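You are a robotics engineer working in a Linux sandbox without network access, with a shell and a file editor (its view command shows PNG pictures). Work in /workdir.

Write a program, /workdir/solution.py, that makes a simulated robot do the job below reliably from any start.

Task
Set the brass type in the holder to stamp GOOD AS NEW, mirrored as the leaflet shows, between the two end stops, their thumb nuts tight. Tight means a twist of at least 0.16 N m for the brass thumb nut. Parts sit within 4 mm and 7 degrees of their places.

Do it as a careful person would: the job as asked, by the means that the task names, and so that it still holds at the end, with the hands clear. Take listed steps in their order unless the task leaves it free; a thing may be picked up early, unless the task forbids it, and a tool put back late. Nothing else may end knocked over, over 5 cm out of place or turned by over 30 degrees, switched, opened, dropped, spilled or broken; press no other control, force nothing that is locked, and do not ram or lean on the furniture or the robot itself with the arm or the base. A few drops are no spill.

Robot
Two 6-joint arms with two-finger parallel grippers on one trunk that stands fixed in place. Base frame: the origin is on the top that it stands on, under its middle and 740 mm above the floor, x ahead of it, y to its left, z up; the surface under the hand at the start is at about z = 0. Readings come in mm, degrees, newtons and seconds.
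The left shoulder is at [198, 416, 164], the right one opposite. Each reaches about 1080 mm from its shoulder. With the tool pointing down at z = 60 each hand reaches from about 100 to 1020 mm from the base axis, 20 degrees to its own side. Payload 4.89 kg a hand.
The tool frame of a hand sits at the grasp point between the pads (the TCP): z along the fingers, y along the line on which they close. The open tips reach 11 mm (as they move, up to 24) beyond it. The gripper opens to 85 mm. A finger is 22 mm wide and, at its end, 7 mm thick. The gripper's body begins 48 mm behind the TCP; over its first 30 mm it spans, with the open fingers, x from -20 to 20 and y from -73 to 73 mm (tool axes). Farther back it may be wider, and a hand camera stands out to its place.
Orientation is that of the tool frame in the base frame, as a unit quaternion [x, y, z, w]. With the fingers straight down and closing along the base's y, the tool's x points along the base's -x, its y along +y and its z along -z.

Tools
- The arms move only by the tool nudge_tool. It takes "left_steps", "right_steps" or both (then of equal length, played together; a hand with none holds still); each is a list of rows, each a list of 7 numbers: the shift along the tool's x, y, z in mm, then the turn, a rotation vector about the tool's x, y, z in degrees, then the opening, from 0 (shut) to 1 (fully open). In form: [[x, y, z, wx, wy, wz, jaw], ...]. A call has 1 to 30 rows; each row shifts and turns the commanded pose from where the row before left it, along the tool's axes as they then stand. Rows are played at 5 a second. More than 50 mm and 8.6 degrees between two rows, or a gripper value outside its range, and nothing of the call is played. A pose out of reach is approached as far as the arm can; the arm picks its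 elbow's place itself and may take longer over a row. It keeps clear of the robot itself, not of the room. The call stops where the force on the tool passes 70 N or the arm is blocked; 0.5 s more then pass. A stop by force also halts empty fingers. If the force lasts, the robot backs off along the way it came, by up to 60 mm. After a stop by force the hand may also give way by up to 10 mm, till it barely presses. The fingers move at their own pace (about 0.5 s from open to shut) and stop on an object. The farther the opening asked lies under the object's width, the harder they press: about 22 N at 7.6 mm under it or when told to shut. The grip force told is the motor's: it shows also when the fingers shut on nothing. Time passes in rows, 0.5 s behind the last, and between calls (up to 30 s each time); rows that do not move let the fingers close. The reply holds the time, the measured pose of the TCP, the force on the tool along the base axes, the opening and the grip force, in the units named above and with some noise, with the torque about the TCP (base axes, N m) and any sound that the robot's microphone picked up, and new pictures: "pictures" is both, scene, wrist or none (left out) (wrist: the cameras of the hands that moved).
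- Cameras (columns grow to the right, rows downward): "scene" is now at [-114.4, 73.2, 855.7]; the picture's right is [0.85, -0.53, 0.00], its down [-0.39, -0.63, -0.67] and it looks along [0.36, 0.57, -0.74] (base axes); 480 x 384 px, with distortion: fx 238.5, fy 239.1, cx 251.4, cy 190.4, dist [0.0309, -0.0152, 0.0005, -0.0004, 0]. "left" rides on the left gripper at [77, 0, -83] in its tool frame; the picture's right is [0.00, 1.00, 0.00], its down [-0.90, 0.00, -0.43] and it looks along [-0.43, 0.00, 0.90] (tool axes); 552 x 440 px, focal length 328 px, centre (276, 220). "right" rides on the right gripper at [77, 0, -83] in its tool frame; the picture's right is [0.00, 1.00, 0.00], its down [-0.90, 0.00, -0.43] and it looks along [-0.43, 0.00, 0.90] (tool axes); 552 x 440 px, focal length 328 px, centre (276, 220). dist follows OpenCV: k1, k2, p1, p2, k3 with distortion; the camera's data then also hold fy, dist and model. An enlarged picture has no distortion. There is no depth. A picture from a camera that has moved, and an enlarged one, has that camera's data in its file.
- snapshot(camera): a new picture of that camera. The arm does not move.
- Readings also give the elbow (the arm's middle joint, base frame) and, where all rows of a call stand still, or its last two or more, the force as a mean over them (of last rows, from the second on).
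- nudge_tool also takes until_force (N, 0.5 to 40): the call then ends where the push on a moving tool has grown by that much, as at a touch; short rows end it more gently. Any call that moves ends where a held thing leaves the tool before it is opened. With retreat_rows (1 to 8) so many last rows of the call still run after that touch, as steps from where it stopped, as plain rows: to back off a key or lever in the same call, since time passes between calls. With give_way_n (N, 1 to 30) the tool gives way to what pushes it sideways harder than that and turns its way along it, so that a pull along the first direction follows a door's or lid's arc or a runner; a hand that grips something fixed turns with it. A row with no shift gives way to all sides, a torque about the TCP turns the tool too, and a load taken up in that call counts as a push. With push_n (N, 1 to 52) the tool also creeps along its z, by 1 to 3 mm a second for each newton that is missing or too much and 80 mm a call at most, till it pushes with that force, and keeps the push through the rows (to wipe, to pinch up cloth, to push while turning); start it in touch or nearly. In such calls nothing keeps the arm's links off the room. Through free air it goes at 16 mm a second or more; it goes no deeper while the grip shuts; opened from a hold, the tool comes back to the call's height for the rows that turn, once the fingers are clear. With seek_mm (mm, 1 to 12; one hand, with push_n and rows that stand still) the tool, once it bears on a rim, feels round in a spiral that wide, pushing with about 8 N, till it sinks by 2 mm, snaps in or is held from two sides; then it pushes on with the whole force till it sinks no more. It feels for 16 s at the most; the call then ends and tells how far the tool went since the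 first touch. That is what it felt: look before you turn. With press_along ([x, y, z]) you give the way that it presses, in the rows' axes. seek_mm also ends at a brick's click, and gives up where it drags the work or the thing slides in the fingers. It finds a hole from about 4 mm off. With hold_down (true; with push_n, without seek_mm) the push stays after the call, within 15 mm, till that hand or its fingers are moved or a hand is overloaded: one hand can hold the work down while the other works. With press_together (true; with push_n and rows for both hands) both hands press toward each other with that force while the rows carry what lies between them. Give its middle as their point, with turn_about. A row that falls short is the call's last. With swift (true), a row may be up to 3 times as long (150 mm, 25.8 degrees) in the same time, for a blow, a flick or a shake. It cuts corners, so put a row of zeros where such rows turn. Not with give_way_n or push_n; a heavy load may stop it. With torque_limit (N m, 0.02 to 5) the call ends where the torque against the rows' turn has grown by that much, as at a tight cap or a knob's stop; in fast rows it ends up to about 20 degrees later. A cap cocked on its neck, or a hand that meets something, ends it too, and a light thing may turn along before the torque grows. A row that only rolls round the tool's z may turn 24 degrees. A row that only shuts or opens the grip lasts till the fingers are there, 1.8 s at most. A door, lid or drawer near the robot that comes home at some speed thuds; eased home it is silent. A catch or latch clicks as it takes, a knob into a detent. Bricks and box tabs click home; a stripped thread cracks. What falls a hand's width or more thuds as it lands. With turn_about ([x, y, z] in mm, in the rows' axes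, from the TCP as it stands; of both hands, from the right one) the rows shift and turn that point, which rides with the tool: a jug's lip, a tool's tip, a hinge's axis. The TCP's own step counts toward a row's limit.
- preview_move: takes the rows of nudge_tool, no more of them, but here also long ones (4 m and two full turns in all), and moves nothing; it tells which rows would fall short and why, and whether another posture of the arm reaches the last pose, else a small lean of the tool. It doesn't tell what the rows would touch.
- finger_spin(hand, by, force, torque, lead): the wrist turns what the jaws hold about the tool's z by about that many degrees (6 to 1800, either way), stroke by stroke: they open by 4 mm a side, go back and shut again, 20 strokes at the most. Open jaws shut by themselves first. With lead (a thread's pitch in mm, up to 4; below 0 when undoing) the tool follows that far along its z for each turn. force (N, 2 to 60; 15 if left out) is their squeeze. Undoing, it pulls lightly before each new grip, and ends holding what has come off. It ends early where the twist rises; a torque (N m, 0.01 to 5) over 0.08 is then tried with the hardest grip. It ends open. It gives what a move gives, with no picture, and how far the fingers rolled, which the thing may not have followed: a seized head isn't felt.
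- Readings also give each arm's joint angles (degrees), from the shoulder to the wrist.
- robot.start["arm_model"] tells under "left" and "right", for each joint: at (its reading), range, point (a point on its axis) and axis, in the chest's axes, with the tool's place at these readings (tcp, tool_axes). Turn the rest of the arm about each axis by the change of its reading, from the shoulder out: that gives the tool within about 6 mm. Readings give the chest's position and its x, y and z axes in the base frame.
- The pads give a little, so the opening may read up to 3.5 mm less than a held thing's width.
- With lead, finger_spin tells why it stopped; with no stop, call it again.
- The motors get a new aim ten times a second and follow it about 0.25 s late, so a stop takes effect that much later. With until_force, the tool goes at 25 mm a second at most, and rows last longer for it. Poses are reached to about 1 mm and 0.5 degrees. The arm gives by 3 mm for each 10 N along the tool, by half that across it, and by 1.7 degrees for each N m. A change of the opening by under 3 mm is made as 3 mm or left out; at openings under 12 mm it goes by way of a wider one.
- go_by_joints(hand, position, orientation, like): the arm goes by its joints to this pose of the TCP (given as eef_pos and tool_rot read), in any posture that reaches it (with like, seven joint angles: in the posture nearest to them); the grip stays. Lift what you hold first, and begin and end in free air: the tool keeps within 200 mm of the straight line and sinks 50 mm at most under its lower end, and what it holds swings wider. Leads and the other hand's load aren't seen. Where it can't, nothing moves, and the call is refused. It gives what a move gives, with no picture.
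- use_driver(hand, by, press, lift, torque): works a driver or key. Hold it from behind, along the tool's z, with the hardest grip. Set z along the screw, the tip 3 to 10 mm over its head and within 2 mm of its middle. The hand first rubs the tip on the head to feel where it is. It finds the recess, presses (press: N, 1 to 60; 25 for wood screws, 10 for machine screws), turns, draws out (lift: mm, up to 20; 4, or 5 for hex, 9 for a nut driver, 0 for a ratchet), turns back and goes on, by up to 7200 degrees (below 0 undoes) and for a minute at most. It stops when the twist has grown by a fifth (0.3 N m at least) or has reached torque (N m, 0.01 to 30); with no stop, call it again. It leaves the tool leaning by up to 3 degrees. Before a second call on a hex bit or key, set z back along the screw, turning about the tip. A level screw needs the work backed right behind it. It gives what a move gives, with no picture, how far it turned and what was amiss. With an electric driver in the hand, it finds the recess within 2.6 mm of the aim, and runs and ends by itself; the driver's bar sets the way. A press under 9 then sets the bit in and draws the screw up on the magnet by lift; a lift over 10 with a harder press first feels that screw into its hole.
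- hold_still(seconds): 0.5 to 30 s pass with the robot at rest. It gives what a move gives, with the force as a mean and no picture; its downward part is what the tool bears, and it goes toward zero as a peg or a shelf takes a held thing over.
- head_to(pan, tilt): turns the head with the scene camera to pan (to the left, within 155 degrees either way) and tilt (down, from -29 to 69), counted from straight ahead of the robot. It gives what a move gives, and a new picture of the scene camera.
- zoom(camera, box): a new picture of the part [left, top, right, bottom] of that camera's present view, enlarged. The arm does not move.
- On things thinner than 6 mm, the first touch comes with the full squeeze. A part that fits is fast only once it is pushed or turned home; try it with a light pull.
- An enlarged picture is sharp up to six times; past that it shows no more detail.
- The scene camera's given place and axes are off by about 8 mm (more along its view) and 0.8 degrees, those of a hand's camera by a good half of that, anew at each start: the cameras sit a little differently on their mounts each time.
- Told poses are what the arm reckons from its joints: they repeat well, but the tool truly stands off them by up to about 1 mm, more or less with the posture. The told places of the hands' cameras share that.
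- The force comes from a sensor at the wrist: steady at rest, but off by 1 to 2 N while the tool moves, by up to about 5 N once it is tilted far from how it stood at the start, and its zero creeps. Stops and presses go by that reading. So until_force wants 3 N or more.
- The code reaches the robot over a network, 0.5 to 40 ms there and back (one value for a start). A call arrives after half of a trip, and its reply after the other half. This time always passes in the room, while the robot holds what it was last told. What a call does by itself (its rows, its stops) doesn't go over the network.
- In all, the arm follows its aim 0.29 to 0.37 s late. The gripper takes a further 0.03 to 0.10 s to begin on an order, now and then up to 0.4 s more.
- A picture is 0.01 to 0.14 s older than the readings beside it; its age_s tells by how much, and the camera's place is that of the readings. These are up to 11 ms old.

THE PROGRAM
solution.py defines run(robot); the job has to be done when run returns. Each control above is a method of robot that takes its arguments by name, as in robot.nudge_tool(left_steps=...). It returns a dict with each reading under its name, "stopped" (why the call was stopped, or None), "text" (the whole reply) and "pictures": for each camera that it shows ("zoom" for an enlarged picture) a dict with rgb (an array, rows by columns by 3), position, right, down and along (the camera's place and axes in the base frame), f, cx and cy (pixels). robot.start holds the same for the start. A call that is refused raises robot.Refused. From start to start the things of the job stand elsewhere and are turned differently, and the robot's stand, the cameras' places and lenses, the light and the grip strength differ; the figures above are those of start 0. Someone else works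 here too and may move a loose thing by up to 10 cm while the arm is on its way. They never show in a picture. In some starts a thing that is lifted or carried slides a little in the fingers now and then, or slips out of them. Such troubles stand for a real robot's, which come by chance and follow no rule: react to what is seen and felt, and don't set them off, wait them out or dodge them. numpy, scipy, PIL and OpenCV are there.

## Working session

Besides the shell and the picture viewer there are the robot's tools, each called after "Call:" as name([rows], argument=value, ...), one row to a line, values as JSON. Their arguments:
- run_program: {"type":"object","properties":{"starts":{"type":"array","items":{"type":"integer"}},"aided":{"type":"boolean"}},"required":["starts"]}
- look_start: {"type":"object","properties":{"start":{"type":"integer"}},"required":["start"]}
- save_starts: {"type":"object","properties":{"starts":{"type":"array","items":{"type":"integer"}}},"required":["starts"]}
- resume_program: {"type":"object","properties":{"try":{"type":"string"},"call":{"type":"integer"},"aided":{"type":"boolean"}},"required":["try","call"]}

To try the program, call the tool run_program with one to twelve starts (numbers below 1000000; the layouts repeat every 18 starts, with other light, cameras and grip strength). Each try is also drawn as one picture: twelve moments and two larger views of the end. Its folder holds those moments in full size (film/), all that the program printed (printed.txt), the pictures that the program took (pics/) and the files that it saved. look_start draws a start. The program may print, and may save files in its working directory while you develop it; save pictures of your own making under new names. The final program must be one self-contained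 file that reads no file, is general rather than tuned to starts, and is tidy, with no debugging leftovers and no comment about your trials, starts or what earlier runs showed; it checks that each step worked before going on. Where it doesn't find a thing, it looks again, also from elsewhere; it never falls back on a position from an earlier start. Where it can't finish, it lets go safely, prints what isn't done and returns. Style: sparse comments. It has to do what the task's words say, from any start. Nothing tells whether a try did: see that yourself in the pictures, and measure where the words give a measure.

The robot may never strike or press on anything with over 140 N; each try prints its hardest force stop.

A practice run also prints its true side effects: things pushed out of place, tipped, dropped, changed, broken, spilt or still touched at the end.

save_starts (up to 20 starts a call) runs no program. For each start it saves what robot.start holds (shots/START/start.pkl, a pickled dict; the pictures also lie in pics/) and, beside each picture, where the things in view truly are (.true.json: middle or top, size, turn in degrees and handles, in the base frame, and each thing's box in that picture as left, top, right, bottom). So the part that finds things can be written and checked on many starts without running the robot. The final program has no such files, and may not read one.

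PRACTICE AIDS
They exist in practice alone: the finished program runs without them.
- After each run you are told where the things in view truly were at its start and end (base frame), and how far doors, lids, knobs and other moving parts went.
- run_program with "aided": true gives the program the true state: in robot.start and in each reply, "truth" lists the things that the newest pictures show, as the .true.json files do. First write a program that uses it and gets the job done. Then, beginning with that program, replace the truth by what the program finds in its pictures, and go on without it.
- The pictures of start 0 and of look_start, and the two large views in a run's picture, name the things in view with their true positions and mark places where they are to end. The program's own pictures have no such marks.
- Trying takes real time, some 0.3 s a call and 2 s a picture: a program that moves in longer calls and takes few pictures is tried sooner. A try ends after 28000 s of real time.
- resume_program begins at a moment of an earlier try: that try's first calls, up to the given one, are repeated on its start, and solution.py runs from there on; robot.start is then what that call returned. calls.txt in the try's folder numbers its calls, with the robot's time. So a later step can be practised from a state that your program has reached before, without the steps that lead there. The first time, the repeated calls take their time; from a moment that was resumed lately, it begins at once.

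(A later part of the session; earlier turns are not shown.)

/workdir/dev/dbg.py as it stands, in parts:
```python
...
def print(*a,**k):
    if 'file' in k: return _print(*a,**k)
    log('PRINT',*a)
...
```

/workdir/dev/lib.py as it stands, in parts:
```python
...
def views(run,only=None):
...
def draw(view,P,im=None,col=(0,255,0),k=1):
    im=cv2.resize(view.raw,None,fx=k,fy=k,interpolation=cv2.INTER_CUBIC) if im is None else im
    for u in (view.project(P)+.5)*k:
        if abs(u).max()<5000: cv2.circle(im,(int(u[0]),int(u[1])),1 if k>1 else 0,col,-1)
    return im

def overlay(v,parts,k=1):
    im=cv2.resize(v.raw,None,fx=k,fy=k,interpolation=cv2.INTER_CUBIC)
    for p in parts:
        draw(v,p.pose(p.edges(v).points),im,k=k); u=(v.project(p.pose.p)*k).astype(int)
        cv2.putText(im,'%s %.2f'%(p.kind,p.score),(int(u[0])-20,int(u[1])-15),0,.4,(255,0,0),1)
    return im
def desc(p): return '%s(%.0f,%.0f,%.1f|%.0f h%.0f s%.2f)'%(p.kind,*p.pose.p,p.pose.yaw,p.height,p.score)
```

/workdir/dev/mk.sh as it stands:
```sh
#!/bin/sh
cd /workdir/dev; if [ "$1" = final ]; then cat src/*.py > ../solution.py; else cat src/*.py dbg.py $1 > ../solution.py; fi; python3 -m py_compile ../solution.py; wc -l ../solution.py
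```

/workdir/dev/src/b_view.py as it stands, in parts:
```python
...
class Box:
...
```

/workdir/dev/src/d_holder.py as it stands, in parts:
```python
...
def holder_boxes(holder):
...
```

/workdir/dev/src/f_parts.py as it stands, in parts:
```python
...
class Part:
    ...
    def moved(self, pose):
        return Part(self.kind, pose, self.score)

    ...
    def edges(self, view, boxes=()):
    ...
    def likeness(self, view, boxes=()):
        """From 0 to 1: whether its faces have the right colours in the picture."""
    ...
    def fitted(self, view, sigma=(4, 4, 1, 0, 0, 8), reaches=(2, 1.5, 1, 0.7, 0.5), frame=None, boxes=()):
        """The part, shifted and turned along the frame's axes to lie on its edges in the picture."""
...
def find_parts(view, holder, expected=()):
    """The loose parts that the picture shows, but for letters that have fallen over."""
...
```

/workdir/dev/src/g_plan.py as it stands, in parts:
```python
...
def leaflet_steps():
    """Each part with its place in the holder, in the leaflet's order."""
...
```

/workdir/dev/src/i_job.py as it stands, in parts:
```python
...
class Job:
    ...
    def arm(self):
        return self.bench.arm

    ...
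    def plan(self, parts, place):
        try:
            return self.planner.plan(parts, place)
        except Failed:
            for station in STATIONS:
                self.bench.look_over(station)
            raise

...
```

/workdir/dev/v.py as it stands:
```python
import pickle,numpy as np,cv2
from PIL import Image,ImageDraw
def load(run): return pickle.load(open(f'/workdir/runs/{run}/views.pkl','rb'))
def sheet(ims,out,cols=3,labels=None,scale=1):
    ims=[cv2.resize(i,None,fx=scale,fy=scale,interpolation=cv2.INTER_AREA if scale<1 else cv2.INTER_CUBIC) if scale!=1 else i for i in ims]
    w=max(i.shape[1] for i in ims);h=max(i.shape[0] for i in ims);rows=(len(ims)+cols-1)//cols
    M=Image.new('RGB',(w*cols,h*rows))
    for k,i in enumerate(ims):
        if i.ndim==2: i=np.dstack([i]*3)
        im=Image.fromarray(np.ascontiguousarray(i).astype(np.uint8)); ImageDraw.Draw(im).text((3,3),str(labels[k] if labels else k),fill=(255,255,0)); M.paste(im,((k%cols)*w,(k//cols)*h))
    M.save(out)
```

Call:
run_program(starts=[130,131,132,133,134,135])

```text
start 130: the program ran to its end; ended at 867 s after 491 calls; force stops 0; side effects: none; picture: runs/032_start130/film.png
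truly, at the start (base frame, mm): letter g type middle [245.0, 352.0, 20.0], turned -124.0 degrees; letter o type middle [210.0, -161.0, 20.0], turned 130.0 degrees; letter d type middle [254.0, -95.0, 20.0], turned -87.0 degrees; blank type space middle [434.0, 493.0, 10.0], turned 160.0 degrees; letter s type middle [311.0, -147.0, 20.0], turned -87.0 degrees; blank type space middle [201.0, 67.0, 10.0], turned -31.0 degrees; letter n type middle [200.0, 368.0, 20.0], turned -88.0 degrees; letter e type middle [257.0, -149.0, 20.0], turned -87.0 degrees; black end stop middle [416.0, 25.0, 6.0], turned -88.0 degrees; black end stop middle [390.0, 283.0, 6.0], turned 138.0 degrees; brass thumb nut middle [399.0, 120.0, 6.0], turned -21.0 degrees; brass thumb nut middle [405.0, 221.0, 6.0], turned 14.0 degrees; brown leather sample middle [339.0, 787.0, 19.0], turned -90.0 degrees; letter l type middle [362.0, -90.0, 20.0], turned -87.0 degrees; black leather sample middle [322.0, 705.0, 19.0], turned -90.0 degrees; grey leather sample middle [175.0, 787.0, 19.0], turned -90.0 degrees
truly, at the end (base frame, mm): letter g type middle [309.0, 64.0, 34.0], turned -90.0 degrees; letter o type middle [309.0, 104.0, 34.0], turned -90.0 degrees; letter o type middle [309.0, 84.0, 34.0], turned -90.0 degrees; letter d type middle [309.0, 123.0, 34.0], turned -90.0 degrees; blank type space middle [309.0, 182.0, 32.0], turned 90.0 degrees; letter a type middle [309.0, 153.0, 34.0], turned -90.0 degrees; letter s type middle [309.0, 168.0, 34.0], turned -90.0 degrees; blank type space middle [309.0, 138.0, 32.0], turned 90.0 degrees; letter n type middle [309.0, 196.0, 34.0], turned -90.0 degrees; letter e type middle [309.0, 212.0, 34.0], turned -90.0 degrees; letter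 w type middle [309.0, 231.0, 34.0], turned -90.0 degrees; black end stop middle [309.0, 29.0, 27.0], turned -90.0 degrees; black end stop middle [309.0, 270.0, 27.0], turned 90.0 degrees; brass thumb nut middle [309.0, 283.0, 38.0], turned 30.0 degrees; brass thumb nut middle [309.0, 17.0, 38.0], turned 71.0 degrees; letter l type middle [362.0, -90.0, 20.0], turned -87.0 degrees

start 131: the program ran to its end; ended at 815 s after 513 calls; force stops 0; side effects: none; picture: runs/032_start131/film.png
truly, at the start (base frame, mm): letter g type middle [324.0, 355.0, 20.0], turned -92.0 degrees; letter o type middle [281.0, -210.0, 20.0], turned -88.0 degrees; letter o type middle [374.0, 392.0, 20.0], turned -88.0 degrees; letter d type middle [333.0, -153.0, 20.0], turned -88.0 degrees; blank type space middle [124.0, 250.0, 10.0], turned -112.0 degrees; letter a type middle [257.0, 397.0, 20.0], turned 107.0 degrees; letter s type middle [389.0, -205.0, 20.0], turned -88.0 degrees; blank type space middle [148.0, -160.0, 10.0], turned 100.0 degrees; letter n type middle [268.0, 334.0, 20.0], turned -88.0 degrees; letter e type middle [335.0, -207.0, 20.0], turned -88.0 degrees; letter w type middle [320.0, 390.0, 20.0], turned -88.0 degrees; black end stop middle [432.0, 1.0, 6.0], turned -120.0 degrees; black end stop middle [450.0, 200.0, 6.0], turned 105.0 degrees; brass thumb nut middle [433.0, 73.0, 6.0], turned -87.0 degrees; brass thumb nut middle [396.0, 183.0, 6.0], turned -50.0 degrees; leaflet middle [596.0, 126.0, 133.0], turned -88.0 degrees
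truly, at the end (base frame, mm): letter g type middle [309.0, 15.0, 34.0], turned -90.0 degrees; letter o type middle [309.0, 34.0, 34.0], turned -90.0 degrees; letter o type middle [309.0, 55.0, 34.0], turned 90.0 degrees; letter d type middle [309.0, 74.0, 34.0], turned -90.0 degrees; blank type space middle [309.0, 132.0, 32.0], turned -90.0 degrees; letter a type middle [309.0, 103.0, 34.0], turned -90.0 degrees; letter s type middle [309.0, 119.0, 34.0], turned -90.0 degrees; blank type space middle [309.0, 89.0, 32.0], turned 90.0 degrees; letter n type middle [309.0, 146.0, 34.0], turned -90.0 degrees; letter e type middle [309.0, 161.0, 34.0], turned -90.0 degrees; letter w type middle [310.0, 181.0, 34.0], turned -90.0 degrees; black end stop middle [310.0, 221.0, 28.0], turned 90.0 degrees; black end stop middle [309.0, -21.0, 27.0], turned -90.0 degrees; brass thumb nut middle [309.0, 233.0, 38.0], turned -35.0 degrees; brass thumb nut middle [309.0, -33.0, 38.0], turned 29.0 degrees; letter l type middle [441.0, -149.0, 20.0], turned -88.0 degrees
the nut has been moved
the D sits askew in the fingers

start 132: the program ran to its end; ended at 929 s after 578 calls; force stops 0; side effects: none; picture: runs/032_start132/film.png
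truly, at the start (base frame, mm): letter g type middle [271.0, 383.0, 20.0], turned -87.0 degrees; letter o type middle [318.0, -125.0, 20.0], turned -93.0 degrees; letter o type middle [322.0, 440.0, 20.0], turned -87.0 degrees; letter d type middle [391.0, -59.0, 20.0], turned 164.0 degrees; letter s type middle [412.0, -133.0, 20.0], turned -120.0 degrees; blank type space middle [495.0, 296.0, 10.0], turned -128.0 degrees; letter n type middle [235.0, 395.0, 20.0], turned 160.0 degrees; letter e type middle [372.0, -128.0, 20.0], turned -93.0 degrees; letter w type middle [284.0, 454.0, 20.0], turned -88.0 degrees; black end stop middle [485.0, 54.0, 6.0], turned -153.0 degrees; black end stop middle [445.0, 226.0, 6.0], turned 92.0 degrees; brass thumb nut middle [459.0, 119.0, 6.0], turned -63.0 degrees; brass thumb nut middle [457.0, 166.0, 6.0], turned 129.0 degrees; letter l type middle [482.0, -80.0, 20.0], turned -93.0 degrees; type board middle [400.0, -102.0, 6.0], turned -93.0 degrees; leaflet middle [633.0, 150.0, 133.0], turned -90.0 degrees
truly, at the end (base frame, mm): letter g type middle [309.0, 65.0, 34.0], turned -90.0 degrees; letter o type middle [309.0, 84.0, 34.0], turned -90.0 degrees; letter o type middle [309.0, 104.0, 34.0], turned -90.0 degrees; letter d type middle [309.0, 123.0, 34.0], turned -90.0 degrees; blank type space middle [310.0, 182.0, 32.0], turned -90.0 degrees; letter a type middle [309.0, 153.0, 34.0], turned -90.0 degrees; letter s type middle [309.0, 169.0, 34.0], turned -90.0 degrees; blank type space middle [309.0, 138.0, 32.0], turned -90.0 degrees; letter n type middle [309.0, 196.0, 34.0], turned -90.0 degrees; letter e type middle [309.0, 211.0, 34.0], turned -90.0 degrees; letter w type middle [309.0, 231.0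, 34.0], turned -90.0 degrees; black end stop middle [309.0, 271.0, 28.0], turned 90.0 degrees; black end stop middle [309.0, 30.0, 27.0], turned -90.0 degrees; brass thumb nut middle [309.0, 17.0, 38.0], turned 24.0 degrees; brass thumb nut middle [309.0, 283.0, 38.0], turned -158.0 degrees; letter m type middle [322.0, -70.0, 20.0], turned -93.0 degrees
the stop slipped out of the fingers

start 133: the program ran to its end; ended at 827 s after 502 calls; force stops 0; side effects: none; picture: runs/032_start133/film.png
truly, at the start (base frame, mm): letter g type middle [280.0, 382.0, 20.0], turned -87.0 degrees; letter o type middle [156.0, -157.0, 20.0], turned -91.0 degrees; letter o type middle [331.0, 439.0, 20.0], turned -87.0 degrees; letter d type middle [223.0, -86.0, 20.0], turned -36.0 degrees; letter s type middle [272.0, -149.0, 20.0], turned 0.0 degrees; blank type space middle [405.0, 69.0, 10.0], turned 170.0 degrees; letter e type middle [210.0, -157.0, 20.0], turned -91.0 degrees; black end stop middle [431.0, 4.0, 6.0], turned -113.0 degrees; black end stop middle [382.0, 273.0, 6.0], turned 76.0 degrees; brass thumb nut middle [418.0, 142.0, 6.0], turned 155.0 degrees; brass thumb nut middle [412.0, 207.0, 6.0], turned -65.0 degrees; leaflet middle [568.0, 138.0, 133.0], turned -92.0 degrees; letter i type middle [334.0, 385.0, 20.0], turned -87.0 degrees; letter l type middle [319.0, -105.0, 20.0], turned -91.0 degrees; type board middle [305.0, 411.0, 6.0], turned -87.0 degrees; dark heel lift middle [369.0, -244.0, 5.0], turned -80.0 degrees
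truly, at the end (base frame, mm): letter g type middle [309.0, 64.0, 34.0], turned -90.0 degrees; letter o type middle [309.0, 104.0, 34.0], turned -90.0 degrees; letter o type middle [309.0, 84.0, 34.0], turned 90.0 degrees; letter d type middle [309.0, 123.0, 34.0], turned -90.0 degrees; blank type space middle [309.0, 182.0, 32.0], turned -90.0 degrees; letter a type middle [309.0, 153.0, 34.0], turned -90.0 degrees; letter s type middle [309.0, 169.0, 34.0], turned -90.0 degrees; blank type space middle [309.0, 139.0, 32.0], turned -90.0 degrees; letter n type middle [309.0, 196.0, 34.0], turned -90.0 degrees; letter e type middle [310.0, 212.0, 34.0], turned -90.0 degrees; letter w type middle [309.0, 231.0, 34.0], turned -90.0 degrees; black end stop middle [309.0, 30.0, 27.0], turned -90.0 degrees; black end stop middle [309.0, 270.0, 27.0], turned 89.0 degrees; brass thumb nut middle [309.0, 283.0, 38.0], turned -136.0 degrees; brass thumb nut middle [309.0, 17.0, 38.0], turned -2.0 degrees; leaflet middle [568.0, 138.0, 133.0], turned -92.0 degrees

start 134: the program ran to its end; ended at 2443 s after 1809 calls; force stops 0; side effects: none; picture: runs/032_start134/film.png
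truly, at the start (base frame, mm): letter g type middle [315.0, 336.0, 20.0], turned -93.0 degrees; letter o type middle [235.0, -172.0, 20.0], turned -100.0 degrees; letter o type middle [372.0, 386.0, 20.0], turned -93.0 degrees; letter d type middle [297.0, -129.0, 20.0], turned -100.0 degrees; blank type space middle [119.0, 250.0, 10.0], turned -124.0 degrees; letter a type middle [264.0, 393.0, 20.0], turned -93.0 degrees; letter s type middle [341.0, -191.0, 20.0], turned -100.0 degrees; letter n type middle [261.0, 339.0, 20.0], turned -93.0 degrees; letter e type middle [288.0, -182.0, 20.0], turned -100.0 degrees; letter w type middle [305.0, 403.0, 20.0], turned 138.0 degrees; black end stop middle [427.0, -2.0, 6.0], turned -112.0 degrees; black end stop middle [419.0, 176.0, 6.0], turned 100.0 degrees; brass thumb nut middle [356.0, 180.0, 6.0], turned -10.0 degrees; brass thumb nut middle [406.0, 119.0, 6.0], turned -77.0 degrees; letter l type middle [404.0, -148.0, 20.0], turned -100.0 degrees; leaflet middle [585.0, 139.0, 133.0], turned -90.0 degrees
truly, at the end (base frame, mm): letter g type middle [259.0, 14.0, 34.0], turned -90.0 degrees; letter o type middle [259.0, 34.0, 34.0], turned -90.0 degrees; letter o type middle [259.0, 54.0, 34.0], turned 90.0 degrees; letter d type middle [259.0, 73.0, 34.0], turned -90.0 degrees; letter a type middle [259.0, 103.0, 34.0], turned -90.0 degrees; letter s type middle [259.0, 118.0, 34.0], turned -90.0 degrees; blank type space middle [259.0, 88.0, 32.0], turned -90.0 degrees; letter n type middle [261.0, 339.0, 20.0], turned -93.0 degrees; letter e type middle [288.0, -182.0, 20.0], turned -100.0 degrees; letter w type middle [305.0, 403.0, 20.0], turned 138.0 degrees; black end stop middle [259.0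, -20.0, 27.0], turned -90.0 degrees; black end stop middle [419.0, 176.0, 6.0], turned 100.0 degrees; brass thumb nut middle [356.0, 180.0, 6.0], turned -10.0 degrees; brass thumb nut middle [259.0, -33.0, 38.0], turned -21.0 degrees; letter i type middle [369.0, 333.0, 20.0], turned -93.0 degrees; type board middle [343.0, 361.0, 6.0], turned -93.0 degrees
the space is not in its place
no hand gets at the space at [259. 127.  35.]
no hand gets at the space at [259. 127.  35.]
no hand gets at the space at [259. 127.  35.]
no hand gets at the space at [259. 127.  35.]
no hand gets at the space at [259. 127.  35.]
no hand gets at the space at [259. 127.  35.]
no hand gets at the space at [259. 127.  35.]
no hand gets at the space at [259. 127.  35.]
no hand gets at the space at [259. 127.  35.]
no hand gets at the space at [259. 127.  35.]
no hand gets at the space at [259. 127.  35.]
no hand gets at the space at [259. 127.  35.]
no hand gets at the space at [259. 127.  35.]
no hand gets at the space at [259. 127.  35.]
no hand gets at the space at [259. 127.  35.]
no hand gets at the space at [259. 127.  35.]
no hand gets at the space at [259. 127.  35.]
no hand gets at the space at [259. 127.  35.]
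no hand gets at the space at [259. 127.  35.]
no hand gets at the space at [259. 127.  35.]
the space could not be set; not set: space, N, E, W, stop, nut

start 135: the program ran to its end; ended at 1007 s after 619 calls; force stops 0; side effects: none; picture: runs/032_start135/film.png
truly, at the start (base frame, mm): letter g type middle [259.0, 420.0, 20.0], turned -81.0 degrees; letter o type middle [254.0, -122.0, 20.0], turned 5.0 degrees; letter o type middle [303.0, 482.0, 20.0], turned -81.0 degrees; letter d type middle [313.0, -87.0, 20.0], turned -90.0 degrees; blank type space middle [236.0, 311.0, 10.0], turned 1.0 degrees; letter a type middle [197.0, 465.0, 20.0], turned -81.0 degrees; letter s type middle [367.0, -141.0, 20.0], turned -90.0 degrees; blank type space middle [373.0, 156.0, 10.0], turned -31.0 degrees; letter n type middle [205.0, 412.0, 20.0], turned -81.0 degrees; letter e type middle [313.0, -141.0, 20.0], turned -90.0 degrees; letter w type middle [242.0, 455.0, 20.0], turned 113.0 degrees; black end stop middle [452.0, 75.0, 6.0], turned -76.0 degrees; black end stop middle [434.0, 251.0, 6.0], turned 77.0 degrees; brass thumb nut middle [396.0, 70.0, 6.0], turned -66.0 degrees; brass thumb nut middle [436.0, 160.0, 6.0], turned -118.0 degrees; leaflet middle [597.0, 131.0, 133.0], turned -89.0 degrees
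truly, at the end (base frame, mm): letter g type middle [309.0, 65.0, 34.0], turned -90.0 degrees; letter o type middle [309.0, 104.0, 34.0], turned 90.0 degrees; letter o type middle [309.0, 84.0, 34.0], turned 90.0 degrees; letter d type middle [309.0, 124.0, 34.0], turned -90.0 degrees; blank type space middle [309.0, 182.0, 32.0], turned 90.0 degrees; letter a type middle [309.0, 153.0, 34.0], turned -90.0 degrees; letter s type middle [309.0, 169.0, 34.0], turned -90.0 degrees; blank type space middle [309.0, 139.0, 32.0], turned -90.0 degrees; letter n type middle [309.0, 196.0, 34.0], turned -90.0 degrees; letter e type middle [309.0, 211.0, 34.0], turned -90.0 degrees; letter w type middle [309.0, 231.0, 34.0], turned -90.0 degrees; black end stop middle [309.0, 270.0, 28.0], turned 90.0 degrees; black end stop middle [309.0, 30.0, 28.0], turned -90.0 degrees; brass thumb nut middle [309.0, 17.0, 38.0], turned 16.0 degrees; brass thumb nut middle [309.0, 283.0, 38.0], turned -61.0 degrees; letter l type middle [421.0, -86.0, 20.0], turned -90.0 degrees
```

```bash
cd /workdir/dev; ls ../runs/032_start134/pics/*.png | wc -l; awk '{print $3,$4}' ../runs/032_start134/calls.txt | head -0; sed -n 330,440p ../runs/032_start134/calls.txt | awk '{printf "%s:%s:%s  ", $1,$2,$4} END{print ""}'; ls ../runs/032_start134/pics/*.png | xargs -n1 basename | sort -n | sed -n 95,150p | tr '\n' ' '; cat dbg.py | head -80
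```

```text
829
330:499.7:nudge_tool  331:499.7:zoom  332:499.8:preview_move  333:505.9:nudge_tool  334:507.2:nudge_tool  335:512.5:nudge_tool  336:513.7:nudge_tool  337:513.8:preview_move  338:517.2:nudge_tool  339:519.1:nudge_tool  340:519.1:preview_move  341:519.1:preview_move  342:522.0:nudge_tool  343:522.0:zoom  344:522.3:preview_move  345:522.3:preview_move  346:523.6:nudge_tool  347:523.6:zoom  348:525.9:nudge_tool  349:527.6:nudge_tool  350:529.1:nudge_tool  351:529.1:preview_move  352:529.1:preview_move  353:531.2:nudge_tool  354:531.2:zoom  355:532.4:nudge_tool  356:533.7:nudge_tool  357:536.9:nudge_tool  358:539.1:nudge_tool  359:540.8:nudge_tool  360:542.5:nudge_tool  361:543.4:nudge_tool  362:543.4:preview_move  363:544.9:nudge_tool  364:544.9:zoom  365:544.9:preview_move  366:546.4:nudge_tool  367:546.4:zoom  368:546.5:preview_move  369:549.9:nudge_tool  370:550.0:zoom  371:550.0:preview_move  372:553.5:nudge_tool  373:553.5:zoom  374:553.5:preview_move  375:560.2:nudge_tool  376:566.9:nudge_tool  377:567.7:nudge_tool  378:567.7:zoom  379:570.1:preview_move  380:576.8:nudge_tool  381:578.9:nudge_tool  382:578.9:zoom  383:578.9:zoom  384:578.9:zoom  385:579.0:zoom  386:581.4:preview_move  387:583.1:nudge_tool  388:583.1:zoom  389:583.1:zoom  390:583.1:zoom  391:583.2:zoom  392:585.3:preview_move  393:588.8:nudge_tool  394:588.8:zoom  395:588.8:preview_move  396:592.3:nudge_tool  397:592.3:zoom  398:592.3:preview_move  399:595.8:nudge_tool  400:595.8:zoom  401:595.9:preview_move  402:602.6:nudge_tool  403:609.3:nudge_tool  404:610.2:nudge_tool  405:610.2:zoom  406:612.6:preview_move  407:616.1:nudge_tool  408:616.1:zoom  409:616.2:preview_move  410:619.6:nudge_tool  411:619.6:zoom  412:619.7:preview_move  413:623.2:nudge_tool  414:623.2:zoom  415:623.2:preview_move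  416:629.9:nudge_tool  417:636.6:nudge_tool  418:637.4:nudge_tool  419:637.5:zoom  420:640.2:preview_move  421:643.6:nudge_tool  422:643.7:zoom  423:643.7:preview_move  424:647.2:nudge_tool  425:647.2:zoom  426:647.2:preview_move  427:650.7:nudge_tool  428:650.7:zoom  429:650.7:preview_move  430:657.4:nudge_tool  431:664.1:nudge_tool  432:665.0:nudge_tool  433:665.0:zoom  434:667.6:preview_move  435:671.3:nudge_tool  436:671.3:zoom  437:671.4:preview_move  438:674.9:nudge_tool  439:674.9:zoom  440:674.9:preview_move  
429_zoom.png 433_zoom.png 436_zoom.png 441_zoom.png 444_zoom.png 447_zoom.png 450_zoom.png 456_zoom.png 459_zoom.png 462_zoom.png 465_zoom.png 471_zoom.png 474_zoom.png 477_zoom.png 480_zoom.png 485_zoom.png 490_zoom.png 491_zoom.png 492_zoom.png 493_zoom.png 496_zoom.png 497_zoom.png 498_zoom.png 499_zoom.png 502_zoom.png 503_zoom.png 504_zoom.png 505_zoom.png 508_zoom.png 509_zoom.png 510_zoom.png 511_zoom.png 520_zoom.png 521_zoom.png 522_zoom.png 523_zoom.png 527_zoom.png 528_zoom.png 529_zoom.png 530_zoom.png 533_zoom.png 536_zoom.png 539_zoom.png 544_zoom.png 547_zoom.png 550_zoom.png 554_zoom.png 559_zoom.png 563_zoom.png 566_zoom.png 569_zoom.png 572_zoom.png 586_zoom.png 594_zoom.png 598_zoom.png 601_zoom.png 

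import pickle, time, traceback, sys
VIEWS=[]; LOG=open('log.txt','w'); NOW={'t':0,'step':''}
def log(*a):
    print('%4.0f'%NOW['t'],*[np.round(x,1) if isinstance(x,(np.ndarray,float)) else x for x in a],file=LOG,flush=True)
def desc(p): return '%s(%.1f,%.1f,%.1f|%.0f h%.0f s%.2f)'%(p.kind,*p.pose.p,p.pose.yaw,p.height,p.score) if p else 'None'
def pdesc(p): return '(%.1f,%.1f,%.1f|%.0f,%.1f)'%(*p.p,*yaw_tilt(p.R))
_vi=View.__init__
def vi(self,picture,arm):
    _vi(self,picture,arm); f=sys._getframe(1); names=[]
    while f: names.append(f.f_code.co_name); f=f.f_back
    tag=next((n for n in names if n in('calibrate','measure_holder','find_holder','look_over','look_at','take','put_down','aim','check','look_round','inspect')),names[2])
    self.n=len(VIEWS)
    VIEWS.append(dict(jpg=cv2.imencode('.png',self.raw)[1],position=self.told.p,right=self.told.R[:,0],down=self.told.R[:,1],along=self.told.R[:,2],f=self.f,cx=self.centre[0]+.5,cy=self.centre[1]+.5,side=arm.side,w=self.opening,tag=tag,mount=arm.mount_error.copy(),white=arm.white.copy(),step=NOW['step'],t=NOW['t'],truth=NOW.get('truth')))
View.__init__=vi
_read=Arm.read
def read(self,reply):
    NOW['t']=reply['t']; self.force=np.array(reply[self.side+'_contact_force'],float)
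    if reply.get('stopped') and 'as much as was asked' not in reply['stopped']: log('STOP',reply['stopped'][:200])
    for k in reply:
        if 'sound' in k and reply[k]: log('SOUND',reply[k])
    return _read(self,reply)
Arm.read=read
def hook(owner,name,after):
    f=owner[name] if isinstance(owner,dict) else getattr(owner,name)
    def g(*a,**k):
        try: r=f(*a,**k)
        except Failed as e:
            if not getattr(e,'told',0): log('FAILED',name,e); e.told=1
            raise
        after(r,*a,**k); return r
    if isinstance(owner,dict): owner[name]=g
    else: setattr(owner,name,g)
def pd(p): return (p.kind,p.pose.p.copy(),p.pose.R.copy(),p.score)
def tagview(v,**k): VIEWS[v.n].update(k)
hook(globals(),'fit_mount',lambda r,v:log('mount',v[0].arm.side,np.round(r[0],2).tolist(),round(r[1],2)))
hook(globals(),'find_parts',lambda r,v,h,*a:tagview(v,found=[pd(p) for p in r],holder=(h.p,h.R),expected=[pd(p) for p in a[0]] if a else []))
hook(Bench,'measure_holder',lambda r,s:log('holder',r,s.holder.p,s.holder.yaw))
hook(Bench,'survey',lambda r,s,w,st: log('survey',*[desc(p)+'%d'%len(p.eyes) for p in s.parts]))
hook(Arm,'park',lambda r,s:log('parked',s.side))
hook(Planner,'bar',lambda r,s,a,p:log('bar',a.side,pdesc(p)))
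hook(Planner,'plan',lambda r,s,*a:log('plan',r[0].arm.side,'F'*r[0].flipped,pdesc(r[0].grip.pick),r[0].grip.opening,'->',pdesc(r[0].drop),'' if r[0].final else 'DETOUR'))
hook(Job,'look_at',lambda r,s,p:log('look v%d'%(len(VIEWS)-1),desc(p),'->',desc(r)))
hook(Job,'take',lambda r,s,p:(log('took v%d'%(len(VIEWS)-1),s.grip_width,s.held.pose.p,'s%.2f'%NOW['fit'].score,NOW['x'][:3]),VIEWS[-1].update(found=[pd(NOW['fit'])])))
hook(Job,'lower',lambda r,s,t,h:log('lower',r,s.arm.pose.p-t.p,s.arm.force))
hook(Job,'release',lambda r,s:log('released',pdesc(s.arm.pose)))
hook(Job,'refit_holder',lambda r,s,v,h:(log('holder v%d'%v.n,s.holder.p,round(s.holder.yaw,2),'share %.2f'%NOW['share'],NOW['x']),tagview(v,holder=(s.holder.p,s.holder.R))))
hook(Job,'refit_held',lambda r,s,v:(log('held',s.held.pose.p,'s%.2f'%r.score,NOW['x']),tagview(v,found=[pd(r)])))
hook(Job,'seated',lambda r,s,p,v:((r or VIEWS[v.n]['tag']=='check') and log('check v%d'%v.n,r,desc(NOW['fit']),NOW['x']),tagview(v,found=VIEWS[v.n].get('found',[])+[pd(NOW['fit'])],holder=(s.holder.p,s.holder.R))))
hook(globals(),'locate',lambda r,vs,k,p,h,o:(log('locate v%d-%d'%(vs[0].n,vs[-1].n),p,desc(r),'tilt %.0f'%np.degrees(np.arccos(np.clip(r.pose.R[2,2],-1,1)))),[tagview(v,found=VIEWS[v.n].get('found') or [pd(r)],holder=(h.p,h.R),p=p,others=[pd(q) for q in o]) for v in vs]))
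hook(Bench,'search',lambda r,s,k,n:log('search',k,n,'->',desc(r)))
hook(Job,'seek',lambda r,s:log('seek',s.arm.pose.p))
hook(globals(),'fit_edges',lambda r,*a:NOW.update(share=r[1],x=r[0]))
hook(Part,'fitted',lambda r,*a,**k:NOW.update(fit=r))
hook(Arm,'move',lambda r,s,g,*a,**k:(g.p[2]<85 and 'M' in FLAGS) and log('   move',np.round(s.pose.p-g.p,1).tolist(),round(g.p[2],1),bool(r),s.force))
FLAGS=''
SLIP=0.0
_rows=Arm.rows
RNG=np.random.default_rng(5)
def rows(self,poses):
    r=_rows(self,poses); job=NOW.get('job')
    if SLIP and job and job.held and sys._getframe(1).f_code.co_name=='play':
        for i,(row,p) in enumerate(zip(r,poses)):
            if p.p[2]>80 and RNG.random()<SLIP*(norm(row[:3])+3)/100:
                for q in r[i:i+2]: q[6]=0.5
                del r[i+2:]; r+=[[0,0,0,0,0,0,0]]*5; log('FORCED DROP',p.p); break
    return r
Arm.rows=rows
_do=Job.do_step
def do(self,place):
    NOW['job']=self; NOW['step']='%d%s'%(self.steps.index(place),place.kind); log('== step',NOW['step']); return _do(self,place)
Job.do_step=do
_print=print
def print(*a,**k):
    if 'file' in k: return _print(*a,**k)
    log('PRINT',*a)
_run=run
def run(robot):
    t=time.time()
```

```bash
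cd /workdir/dev; grep -n "nudge\|zoom" ../runs/032_start134/calls.txt | grep -c zoom; python3 - <<'E'
import glob,numpy as np
from PIL import Image
from v import sheet
key=lambda p:int(p.split('/')[-1].split('_')[0])
pics=sorted(glob.glob('/workdir/runs/032_start134/pics/*.png'),key=key)
calls=[l.split() for l in open('/workdir/runs/032_start134/calls.txt')]
z=[int(c[0]) for c in calls if len(c)>3 and c[3] in('zoom','snapshot')]
print(len(pics),len(z))
off=len(pics)-len(z)
sel=[(c,p) for c,p in zip(z,pics[off:]) if 325<c<=378]
print([(c,key(p)) for c,p in sel])
sheet([np.array(Image.open(p).convert('RGB')) for c,p in sel],'m1.png',3,['call %d'%c for c,p in sel],0.8)
E
```

```text
821
829 826
[(331, 364), (343, 376), (347, 380), (354, 388), (364, 398), (367, 401), (370, 404), (373, 407), (378, 413)]
```

View /workdir/dev/m1.png

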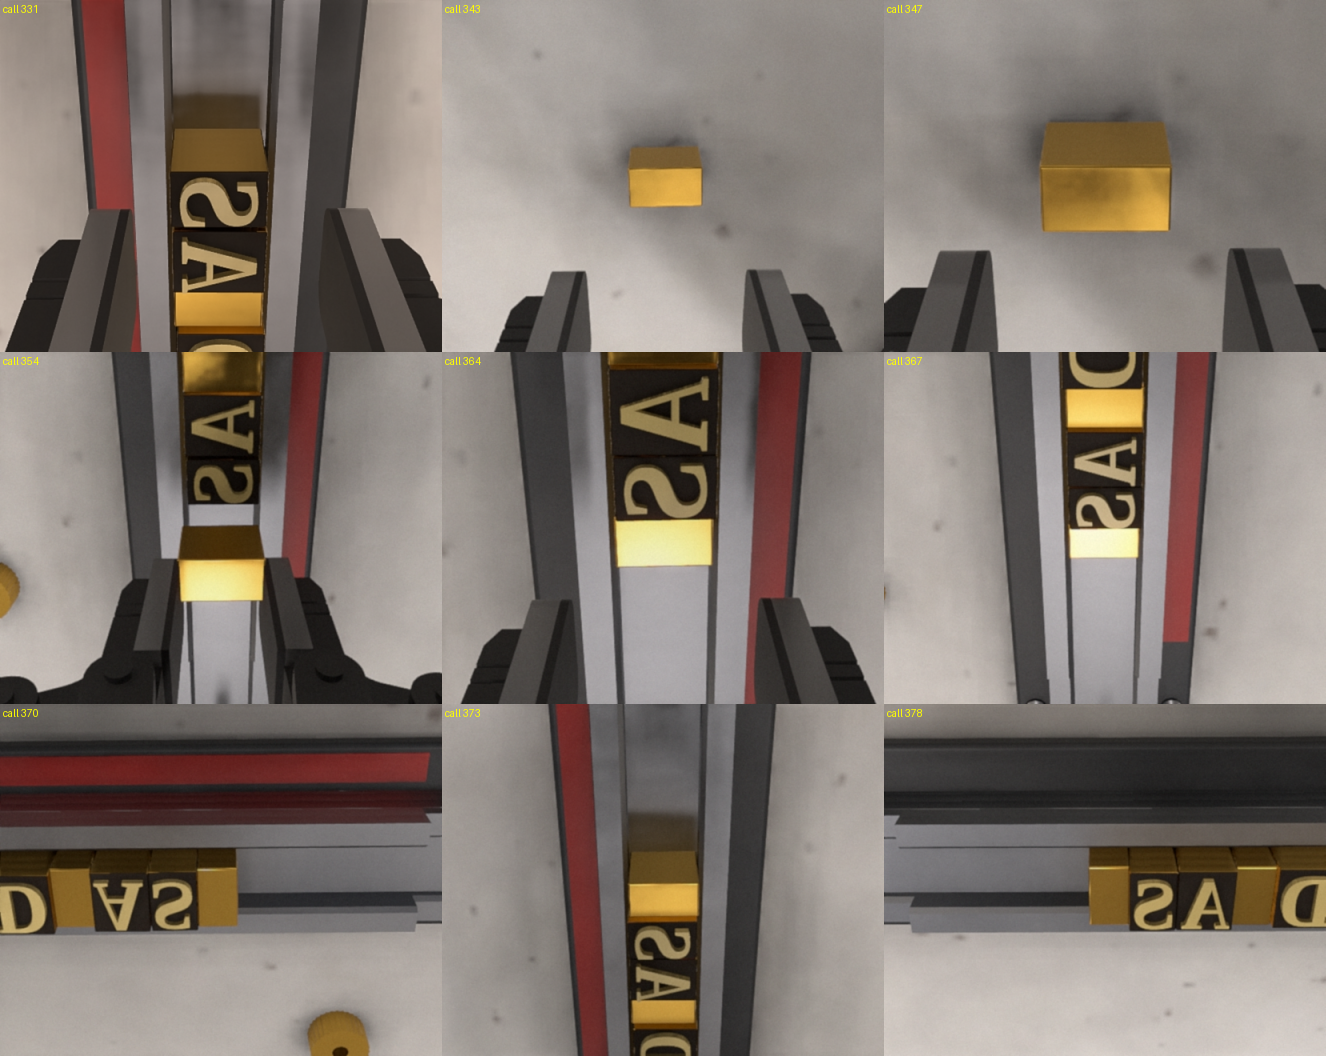

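```bash
cd /workdir/dev; sed -n 80,100p dbg.py; cat lib.py; cat lg.sh; cat > x8.py <<'E'

_plan8=Job.plan
def plan8(self,parts,place):
    if NOW['step'].startswith('10') : raise SystemExit
    try: return self.planner.plan(parts,place)
    except Failed:
        NOW['n8']=NOW.get('n8',0)+1
        if NOW['step'].startswith('9'): raise RuntimeError('stop here')
        return _plan8(self,parts,place)
Job.plan=plan8
E
sed -i "s/raise SystemExit/raise RuntimeError('stop here')/" x8.py; ./mk.sh x8.py
```

```text
    t=time.time()
    try: _run(robot)
    except BaseException: _print(traceback.format_exc()[-100:]); log(traceback.format_exc())
    finally: pickle.dump(VIEWS,open('views.pkl','wb')); log('end real',time.time()-t,len(VIEWS))
import glob,pickle,json
exec(''.join(open(f).read() for f in sorted(glob.glob('/workdir/dev/src/*.py'))))
from v import sheet
class FakeArm:
    def __init__(s,side='left'): s.side=side; s.mount_error=np.zeros(6); s.white=np.ones(3,np.float32); s.width=85
def views(run,only=None):
    V=pickle.load(open(glob.glob(f'/workdir/runs/{run}*/views.pkl')[0],'rb')); out=[]
    for i,v in enumerate(V):
        if only and not (v['tag'] in only or i in only): continue
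        if 'jpg' in v: v['rgb']=cv2.imdecode(v['jpg'],1)
        a=FakeArm(v['side']); a.width=v['w']; a.mount_error=v['mount']; a.white=v['white']; a.pose=Pose(v['position'],np.column_stack([v[k] for k in('right','down','along')]))*MOUNT.inv(); w=View(v,a); w.d=v; w.tag=v['tag']; w.n=i; out.append(w)
        w.holder=Pose(*v['holder']) if 'holder' in v else None
        w.found=[Part(k,Pose(p,R),s) for k,p,R,s in v.get('found',[])]; w.expected=[Part(k,Pose(p,R),s) for k,p,R,s in v.get('expected',[])]
    return out
def draw(view,P,im=None,col=(0,255,0),k=1):
    im=cv2.resize(view.raw,None,fx=k,fy=k,interpolation=cv2.INTER_CUBIC) if im is None else im
    for u in (view.project(P)+.5)*k:
        if abs(u).max()<5000: cv2.circle(im,(int(u[0]),int(u[1])),1 if k>1 else 0,col,-1)
    return im

def overlay(v,parts,k=1):
    im=cv2.resize(v.raw,None,fx=k,fy=k,interpolation=cv2.INTER_CUBIC)
    for p in parts:
        draw(v,p.pose(p.edges(v).points),im,k=k); u=(v.project(p.pose.p)*k).astype(int)
        cv2.putText(im,'%s %.2f'%(p.kind,p.score),(int(u[0])-20,int(u[1])-15),0,.4,(255,0,0),1)
    return im
def desc(p): return '%s(%.0f,%.0f,%.1f|%.0f h%.0f s%.2f)'%(p.kind,*p.pose.p,p.pose.yaw,p.height,p.score)
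#!/bin/sh
# lg.sh RUN
for d in /workdir/runs/$1_start*; do echo "=== $d"; grep -E "FAILED|PRINT|locate|search|SOUND|Error|check .* False|FORCED|seek|end real" $d/log.txt | cut -c1-170 | head -${2:-30}; echo "   bars $(grep -c ' bar ' $d/log.txt) detours $(grep -c DETOUR $d/log.txt)"; done
2169 ../solution.py
```

Call:
run_program(starts=[134])

```text
start 134: the program ran to its end; ended at 1069 s after 732 calls; force stops 0; side effects: none; picture: runs/033_start134/film.png
truly, at the start (base frame, mm): letter g type middle [315.0, 336.0, 20.0], turned -93.0 degrees; letter o type middle [235.0, -172.0, 20.0], turned -100.0 degrees; letter o type middle [372.0, 386.0, 20.0], turned -93.0 degrees; letter d type middle [297.0, -129.0, 20.0], turned -100.0 degrees; blank type space middle [119.0, 250.0, 10.0], turned -124.0 degrees; letter a type middle [264.0, 393.0, 20.0], turned -93.0 degrees; letter s type middle [341.0, -191.0, 20.0], turned -100.0 degrees; letter n type middle [261.0, 339.0, 20.0], turned -93.0 degrees; letter e type middle [288.0, -182.0, 20.0], turned -100.0 degrees; letter w type middle [305.0, 403.0, 20.0], turned 138.0 degrees; black end stop middle [427.0, -2.0, 6.0], turned -112.0 degrees; black end stop middle [419.0, 176.0, 6.0], turned 100.0 degrees; brass thumb nut middle [356.0, 180.0, 6.0], turned -10.0 degrees; brass thumb nut middle [406.0, 119.0, 6.0], turned -77.0 degrees; letter l type middle [404.0, -148.0, 20.0], turned -100.0 degrees; leaflet middle [585.0, 139.0, 133.0], turned -90.0 degrees
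truly, at the end (base frame, mm): letter g type middle [259.0, 14.0, 34.0], turned -90.0 degrees; letter o type middle [259.0, 34.0, 34.0], turned -90.0 degrees; letter o type middle [259.0, 54.0, 34.0], turned 90.0 degrees; letter d type middle [259.0, 73.0, 34.0], turned -90.0 degrees; blank type space middle [259.0, 133.0, 32.0], turned -89.0 degrees; letter a type middle [259.0, 103.0, 34.0], turned -90.0 degrees; letter s type middle [260.0, 118.0, 34.0], turned -90.0 degrees; blank type space middle [259.0, 88.0, 32.0], turned -90.0 degrees; letter e type middle [288.0, -182.0, 20.0], turned -100.0 degrees; letter w type middle [305.0, 403.0, 20.0], turned 138.0 degrees; black end stop middle [259.0, -20.0, 27.0], turned -90.0 degrees; black end stop middle [419.0, 176.0, 6.0], turned 100.0 degrees; brass thumb nut middle [259.0, -33.0, 38.0], turned -39.0 degrees; letter i type middle [339.0, 102.0, 12.0], turned -89.0 degrees; type board middle [343.0, 361.0, 6.0], turned -93.0 degrees; letter m type middle [244.0, -119.0, 20.0], turned -100.0 degrees
ere')
                                      ^^^^^^^^^^^^^^^^^^^^^^^^^^^^^^^
RuntimeError: stop here
```

```bash
cd /workdir/dev; ./mk.sh final >/dev/null; awk '/== step 9/,0' ../runs/033_start134/log.txt | cut -c1-200 | head -120
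```

```text
 588 == step 9space
 588 plan right  (122.4,256.3,36.3|235,0.0) 33.0 -> (259.1,138.7,58.3|-90,0.0) 
 602 parked left
 610 look v92 space(118.7,251.0,9.4|-215 h19 s0.73) -> space(119.1,250.9,8.5|-214 h19 s0.74)
 610 plan right  (122.8,256.3,36.3|236,0.0) 33.0 -> (259.1,138.7,58.3|-90,0.0) 
 616 took v93 20.7 [ 6.  -0.  27.2] s0.90 [-0.1 -0.1 -0.3]
 619 held [ 5.9 -0.  28.1] s0.84 [-0.1 -0.   0.9  0.  -0.6 -0. ]
 619 holder v94 [259.  100.1   0. ] 0.0 share 0.94 [-0.1  0.   0.3 -0. ]
 627 lower -0.8 [ 0.2 -0.  -0.8] [-0.1  1.5  1.1]
 630 released (258.4,138.8,59.1|270,0.2)
 633 check v95 False space(258.8,132.0,31.3|0 h19 s0.28) [-0.1 -0.2 -0.2  0.  -0.   0.1]
 656 locate v96-99 [258.9 132.2  31.5] space(257.8,127.8,31.8|-267 h20 s0.37) tilt 119
 656 PRINT the space is not in its place
 702 locate v108-111 [255.7 131.8  35. ] space(255.8,127.6,28.9|-182 h25 s0.22) tilt 87
 729 locate v112-115 [257.1  87.2  35. ] space(259.3,127.9,35.9|-150 h22 s0.38) tilt 71
 758 locate v116-119 [348.5 193.6  14. ] space(350.5,195.5,7.2|-56 h20 s0.22) tilt 106
 785 locate v120-123 [259.1 -35.2  35. ] space(260.2,-33.7,38.0|-104 h28 s0.13) tilt 145
 818 parked right
 853 locate v148-151 [334.7 328.3  14. ] space(367.9,332.9,20.1|-182 h19 s0.57) tilt 1
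 853 locate v148-151 [334.7 328.3  14. ] nut(367.8,333.0,21.6|-123 h24 s0.19) tilt 81
 853 search space [258.9 132.2  31.5] -> space(367.9,332.9,20.1|-182 h19 s1.00)
 853 plan left  (367.6,326.4,44.3|268,0.0) 33.0 -> (259.1,138.7,58.3|90,0.0) 
 859 look v152 space(367.9,332.9,20.1|-182 h19 s1.00) -> space(368.2,333.1,20.0|-183 h19 s1.00)
 859 plan left  (367.9,326.6,44.3|267,0.0) 33.0 -> (259.1,138.7,58.3|90,0.0) 
 865 took v153 21.3 [-5.8  0.  26.6] s0.49 [-0.   0.1 -0.1]
 873 held [-3.1  0.  35.8] s0.66 [-0.3  0.   0.1 -0.  -6.6  0.1]
 873 holder v154 [259.1 101.    0. ] -0.1 share 0.99 [-0.1 -0.  -0.2  0. ]
 878 lower 10.7 [ 0.   0.2 10.7] [0.2 0.5 1.9]
 880 held [-2.2 -0.1 35.5] s0.62 [ 0.9 -0.1 -0.2  0.   6.8  0. ]
 880 holder v155 [258.9 101.    0. ] -0.1 share 0.99 [-0.3  0.  -0.2 -0. ]
 885 lower 10.1 [ 0.6 -0.  10.1] [0.4 0.  1.3]
 886 held [-2.7 -0.2 35.5] s0.69 [-0.5 -0.1  0.  -0.  -2.5  0.1]
 886 holder v156 [259. 101.   0.] -0.1 share 0.96 [ 0.2  0.  -0.2  0. ]
 892 lower 10.5 [ 0.6 -0.8 10.5] [0.3 0.5 1.8]
 892 PRINT the space does not go down into its place
 909 released (339.6,99.3,40.9|-90,2.1)
 910 plan left  (339.8,94.2,36.3|270,0.0) 33.0 -> (259.1,138.7,58.3|90,0.0) 
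 925 locate v160-163 [339.8 100.7   9.5] space(339.4,103.0,12.0|1 h19 s0.59) tilt 180
 925 locate v160-163 [339.8 100.7   9.5] nut(339.4,102.4,10.4|-87 h24 s0.27) tilt 88
 925 look v163 space(339.8,100.7,9.5|-180 h19 s1.00) -> space(339.4,103.0,12.0|1 h19 s1.00)
 925 plan left  (339.2,109.5,36.3|91,0.0) 33.0 -> (259.1,138.7,58.3|90,0.0) 
 925 plan left  (339.2,109.5,36.3|91,0.0) 33.0 -> (259.1,138.7,58.3|90,0.0) 
 953 locate v166-169 [339.4 103.   12. ] space(339.3,102.9,11.8|-179 h19 s0.61) tilt 180
 953 locate v166-169 [339.4 103.   12. ] nut(339.8,103.6,8.9|-267 h24 s0.26) tilt 88
 953 look v169 space(339.4,103.0,12.0|1 h19 s1.00) -> space(339.3,102.9,11.8|-179 h19 s1.00)
 953 plan left  (339.2,109.4,36.3|91,0.0) 33.0 -> (259.1,138.7,58.3|90,0.0) 
 953 plan left  (339.2,109.4,36.3|91,0.0) 33.0 -> (259.1,138.7,58.3|90,0.0) 
 981 locate v172-175 [339.3 102.9  11.8] space(339.5,103.0,11.9|-179 h19 s0.59) tilt 180
 981 locate v172-175 [339.3 102.9  11.8] nut(339.9,102.6,10.0|-79 h24 s0.21) tilt 87
 981 look v175 space(339.3,102.9,11.8|-179 h19 s1.00) -> space(339.5,103.0,11.9|-179 h19 s1.00)
 981 plan left  (339.4,109.5,36.3|91,0.0) 33.0 -> (259.1,138.7,58.3|90,0.0) 
 981 plan left  (339.4,109.5,36.3|91,0.0) 33.0 -> (259.1,138.7,58.3|90,0.0) 
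1008 locate v178-181 [339.5 103.   11.9] space(339.4,103.0,11.6|1 h19 s0.58) tilt 180
1008 locate v178-181 [339.5 103.   11.9] nut(339.6,103.6,9.1|89 h24 s0.25) tilt 87
1008 look v181 space(339.5,103.0,11.9|-179 h19 s1.00) -> space(339.4,103.0,11.6|1 h19 s1.00)
1008 plan left  (339.3,109.5,36.3|91,0.0) 33.0 -> (259.1,138.7,58.3|90,0.0) 
1008 plan left  (339.3,109.5,36.3|91,0.0) 33.0 -> (259.1,138.7,58.3|90,0.0) 
1013 bar left (339.3,109.5,36.3|91,0.0)
1013 plan left  (339.5,96.5,36.3|91,0.0) 33.0 -> (259.1,138.7,58.3|-90,0.0) 
1036 locate v184-187 [259.1 132.4  30.9] space(259.2,132.7,31.3|0 h19 s0.62) tilt 1
1036 locate v184-187 [259.1 132.4  30.9] nut(259.1,131.5,34.1|-72 h25 s0.25) tilt 78
1036 look v187 space(339.4,103.0,11.6|1 h19 s1.00) -> space(259.2,132.7,31.3|0 h19 s1.00)
1036 plan left  (259.2,139.2,58.3|90,0.0) 33.0 -> (259.1,138.7,58.3|90,0.0) 
1036 plan left  (259.2,139.2,58.3|90,0.0) 33.0 -> (259.1,138.7,58.3|90,0.0) 
1048 look v188 space(259.2,132.7,31.3|0 h19 s1.00) -> space(259.4,132.0,31.3|-1 h19 s1.00)
1048 plan left  (259.4,138.5,58.3|89,0.0) 33.0 -> (259.1,138.7,58.3|90,0.0) 
1053 took v189 21.3 [-6.   0.  27.2] s0.71 [-0.1 -0.  -0.2]
1056 held [-6.5 -0.  28.2] s0.48 [-0.6 -0.   1.  -0.   0.2  0. ]
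1056 holder v190 [259. 101.   0.] -0.1 share 1.00 [ 0. -0. -0. -0.]
1063 lower -1.1 [-0.3 -0.5 -1.1] [0.6 0.2 0.5]
1067 released (259.1,139.4,58.7|90,-0.0)
1069 check v191 True space(259.4,133.0,30.1|1 h19 s0.85) [ 0.3 -0.2 -1.4 -0.   0.   0.7]
1069 == step 10N
1069 Traceback (most recent call last):
  File "solution.py", line 2157, in run
    try: _run(robot)
         ~~~~^^^^^^^
  File "solution.py", line 2074, in run
    job.work()
    ~~~~~~~~^^
  File "solution.py", line 2051, in work
    self.do_step(place)
    ~~~~~~~~~~~~^^^^^^^
  File "solution.py", line 2148, in do
    NOW['job']=self; NOW['step']='%d%s'%(self.steps.index(place),place.kind); log('== step',NOW['step']); return _do(self,place)
                                                                                                                 ~~~^^^^^^^^^^^^
  File "solution.py", line 2022, in do_step
    if self.attempt(place):
       ~~~~~~~~~~~~^^^^^^^
  File "solution.py", line 1995, in attempt
    plan, part = self.approach(place) or (None, None)
                 ~~~~~~~~~~~~~^^^^^^^
  File "solution.py", line 1760, in approach
    plan, part = self.plan(self.choose(place.kind), place)
                 ~~~~~~~~~^^^^^^^^^^^^^^^^^^^^^^^^^^^^^^^^
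  File "solution.py", line 2163, in plan8
    if NOW['step'].startswith('10') : raise RuntimeError('stop here')
                                      ^^^^^^^^^^^^^^^^^^^^^^^^^^^^^^^
RuntimeError: stop here

1069 end real 895.2 192
```

```bash
cd /workdir/dev; cat > t40.py <<'E'
from lib import *
V={v.n:v for v in views('033_start134',list(range(94,100))+list(range(148,154)))}
H=V[95].holder
steps=leaflet_steps(); place=steps[9]; placed=steps[:9]
part=place.moved(H*place.pose)
boxes=[Box(H*p.pose,p.size-0.5) for p in placed]+holder_boxes(H)
ims=[]
for n in range(95,100):
    v=V[n]; e=part.edges(v,boxes)
    s=part.fitted(v,(1,3,1,0,0,3),frame=H.R,boxes=boxes)
    print(n,v.arm.side,len(e.points),dict(zip(*np.unique(e.channels,return_counts=True))),'like',round(s.likeness(v,boxes),2),desc(s))
    im=cv2.resize(v.raw,None,fx=1,fy=1); draw(v,s.pose(e.points),im); ims.append(im)
for n in range(148,152):
    v=V[n]; print(n,[desc(p) for p in find_parts(v,H)]); ims.append(overlay(v,v.found))
sheet(ims,'m1.png',3,None,0.8)
E
python3 t40.py
```

```text
95 right 30 {np.str_('light'): np.int64(11), np.str_('yellow'): np.int64(19)} like 0.53 space(259,132,31.3|0 h19 s0.28)
96 right 28 {np.str_('light'): np.int64(10), np.str_('yellow'): np.int64(18)} like 1.0 space(259,132,31.7|0 h19 s0.44)
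97 right 55 {np.str_('light'): np.int64(22), np.str_('yellow'): np.int64(33)} like 1.0 space(259,132,31.3|0 h19 s0.87)
98 right 75 {np.str_('light'): np.int64(31), np.str_('yellow'): np.int64(44)} like 1.0 space(259,132,30.8|0 h19 s0.68)
99 right 55 {np.str_('light'): np.int64(22), np.str_('yellow'): np.int64(33)} like 1.0 space(259,132,31.4|0 h19 s0.78)
148 ['I(368,334,19.9|-3 h23 s0.82)']
149 ['I(369,333,19.5|-4 h23 s0.66)']
150 ['I(368,332,19.6|-183 h23 s0.87)']
151 ['I(368,333,19.9|-3 h23 s0.84)']
```

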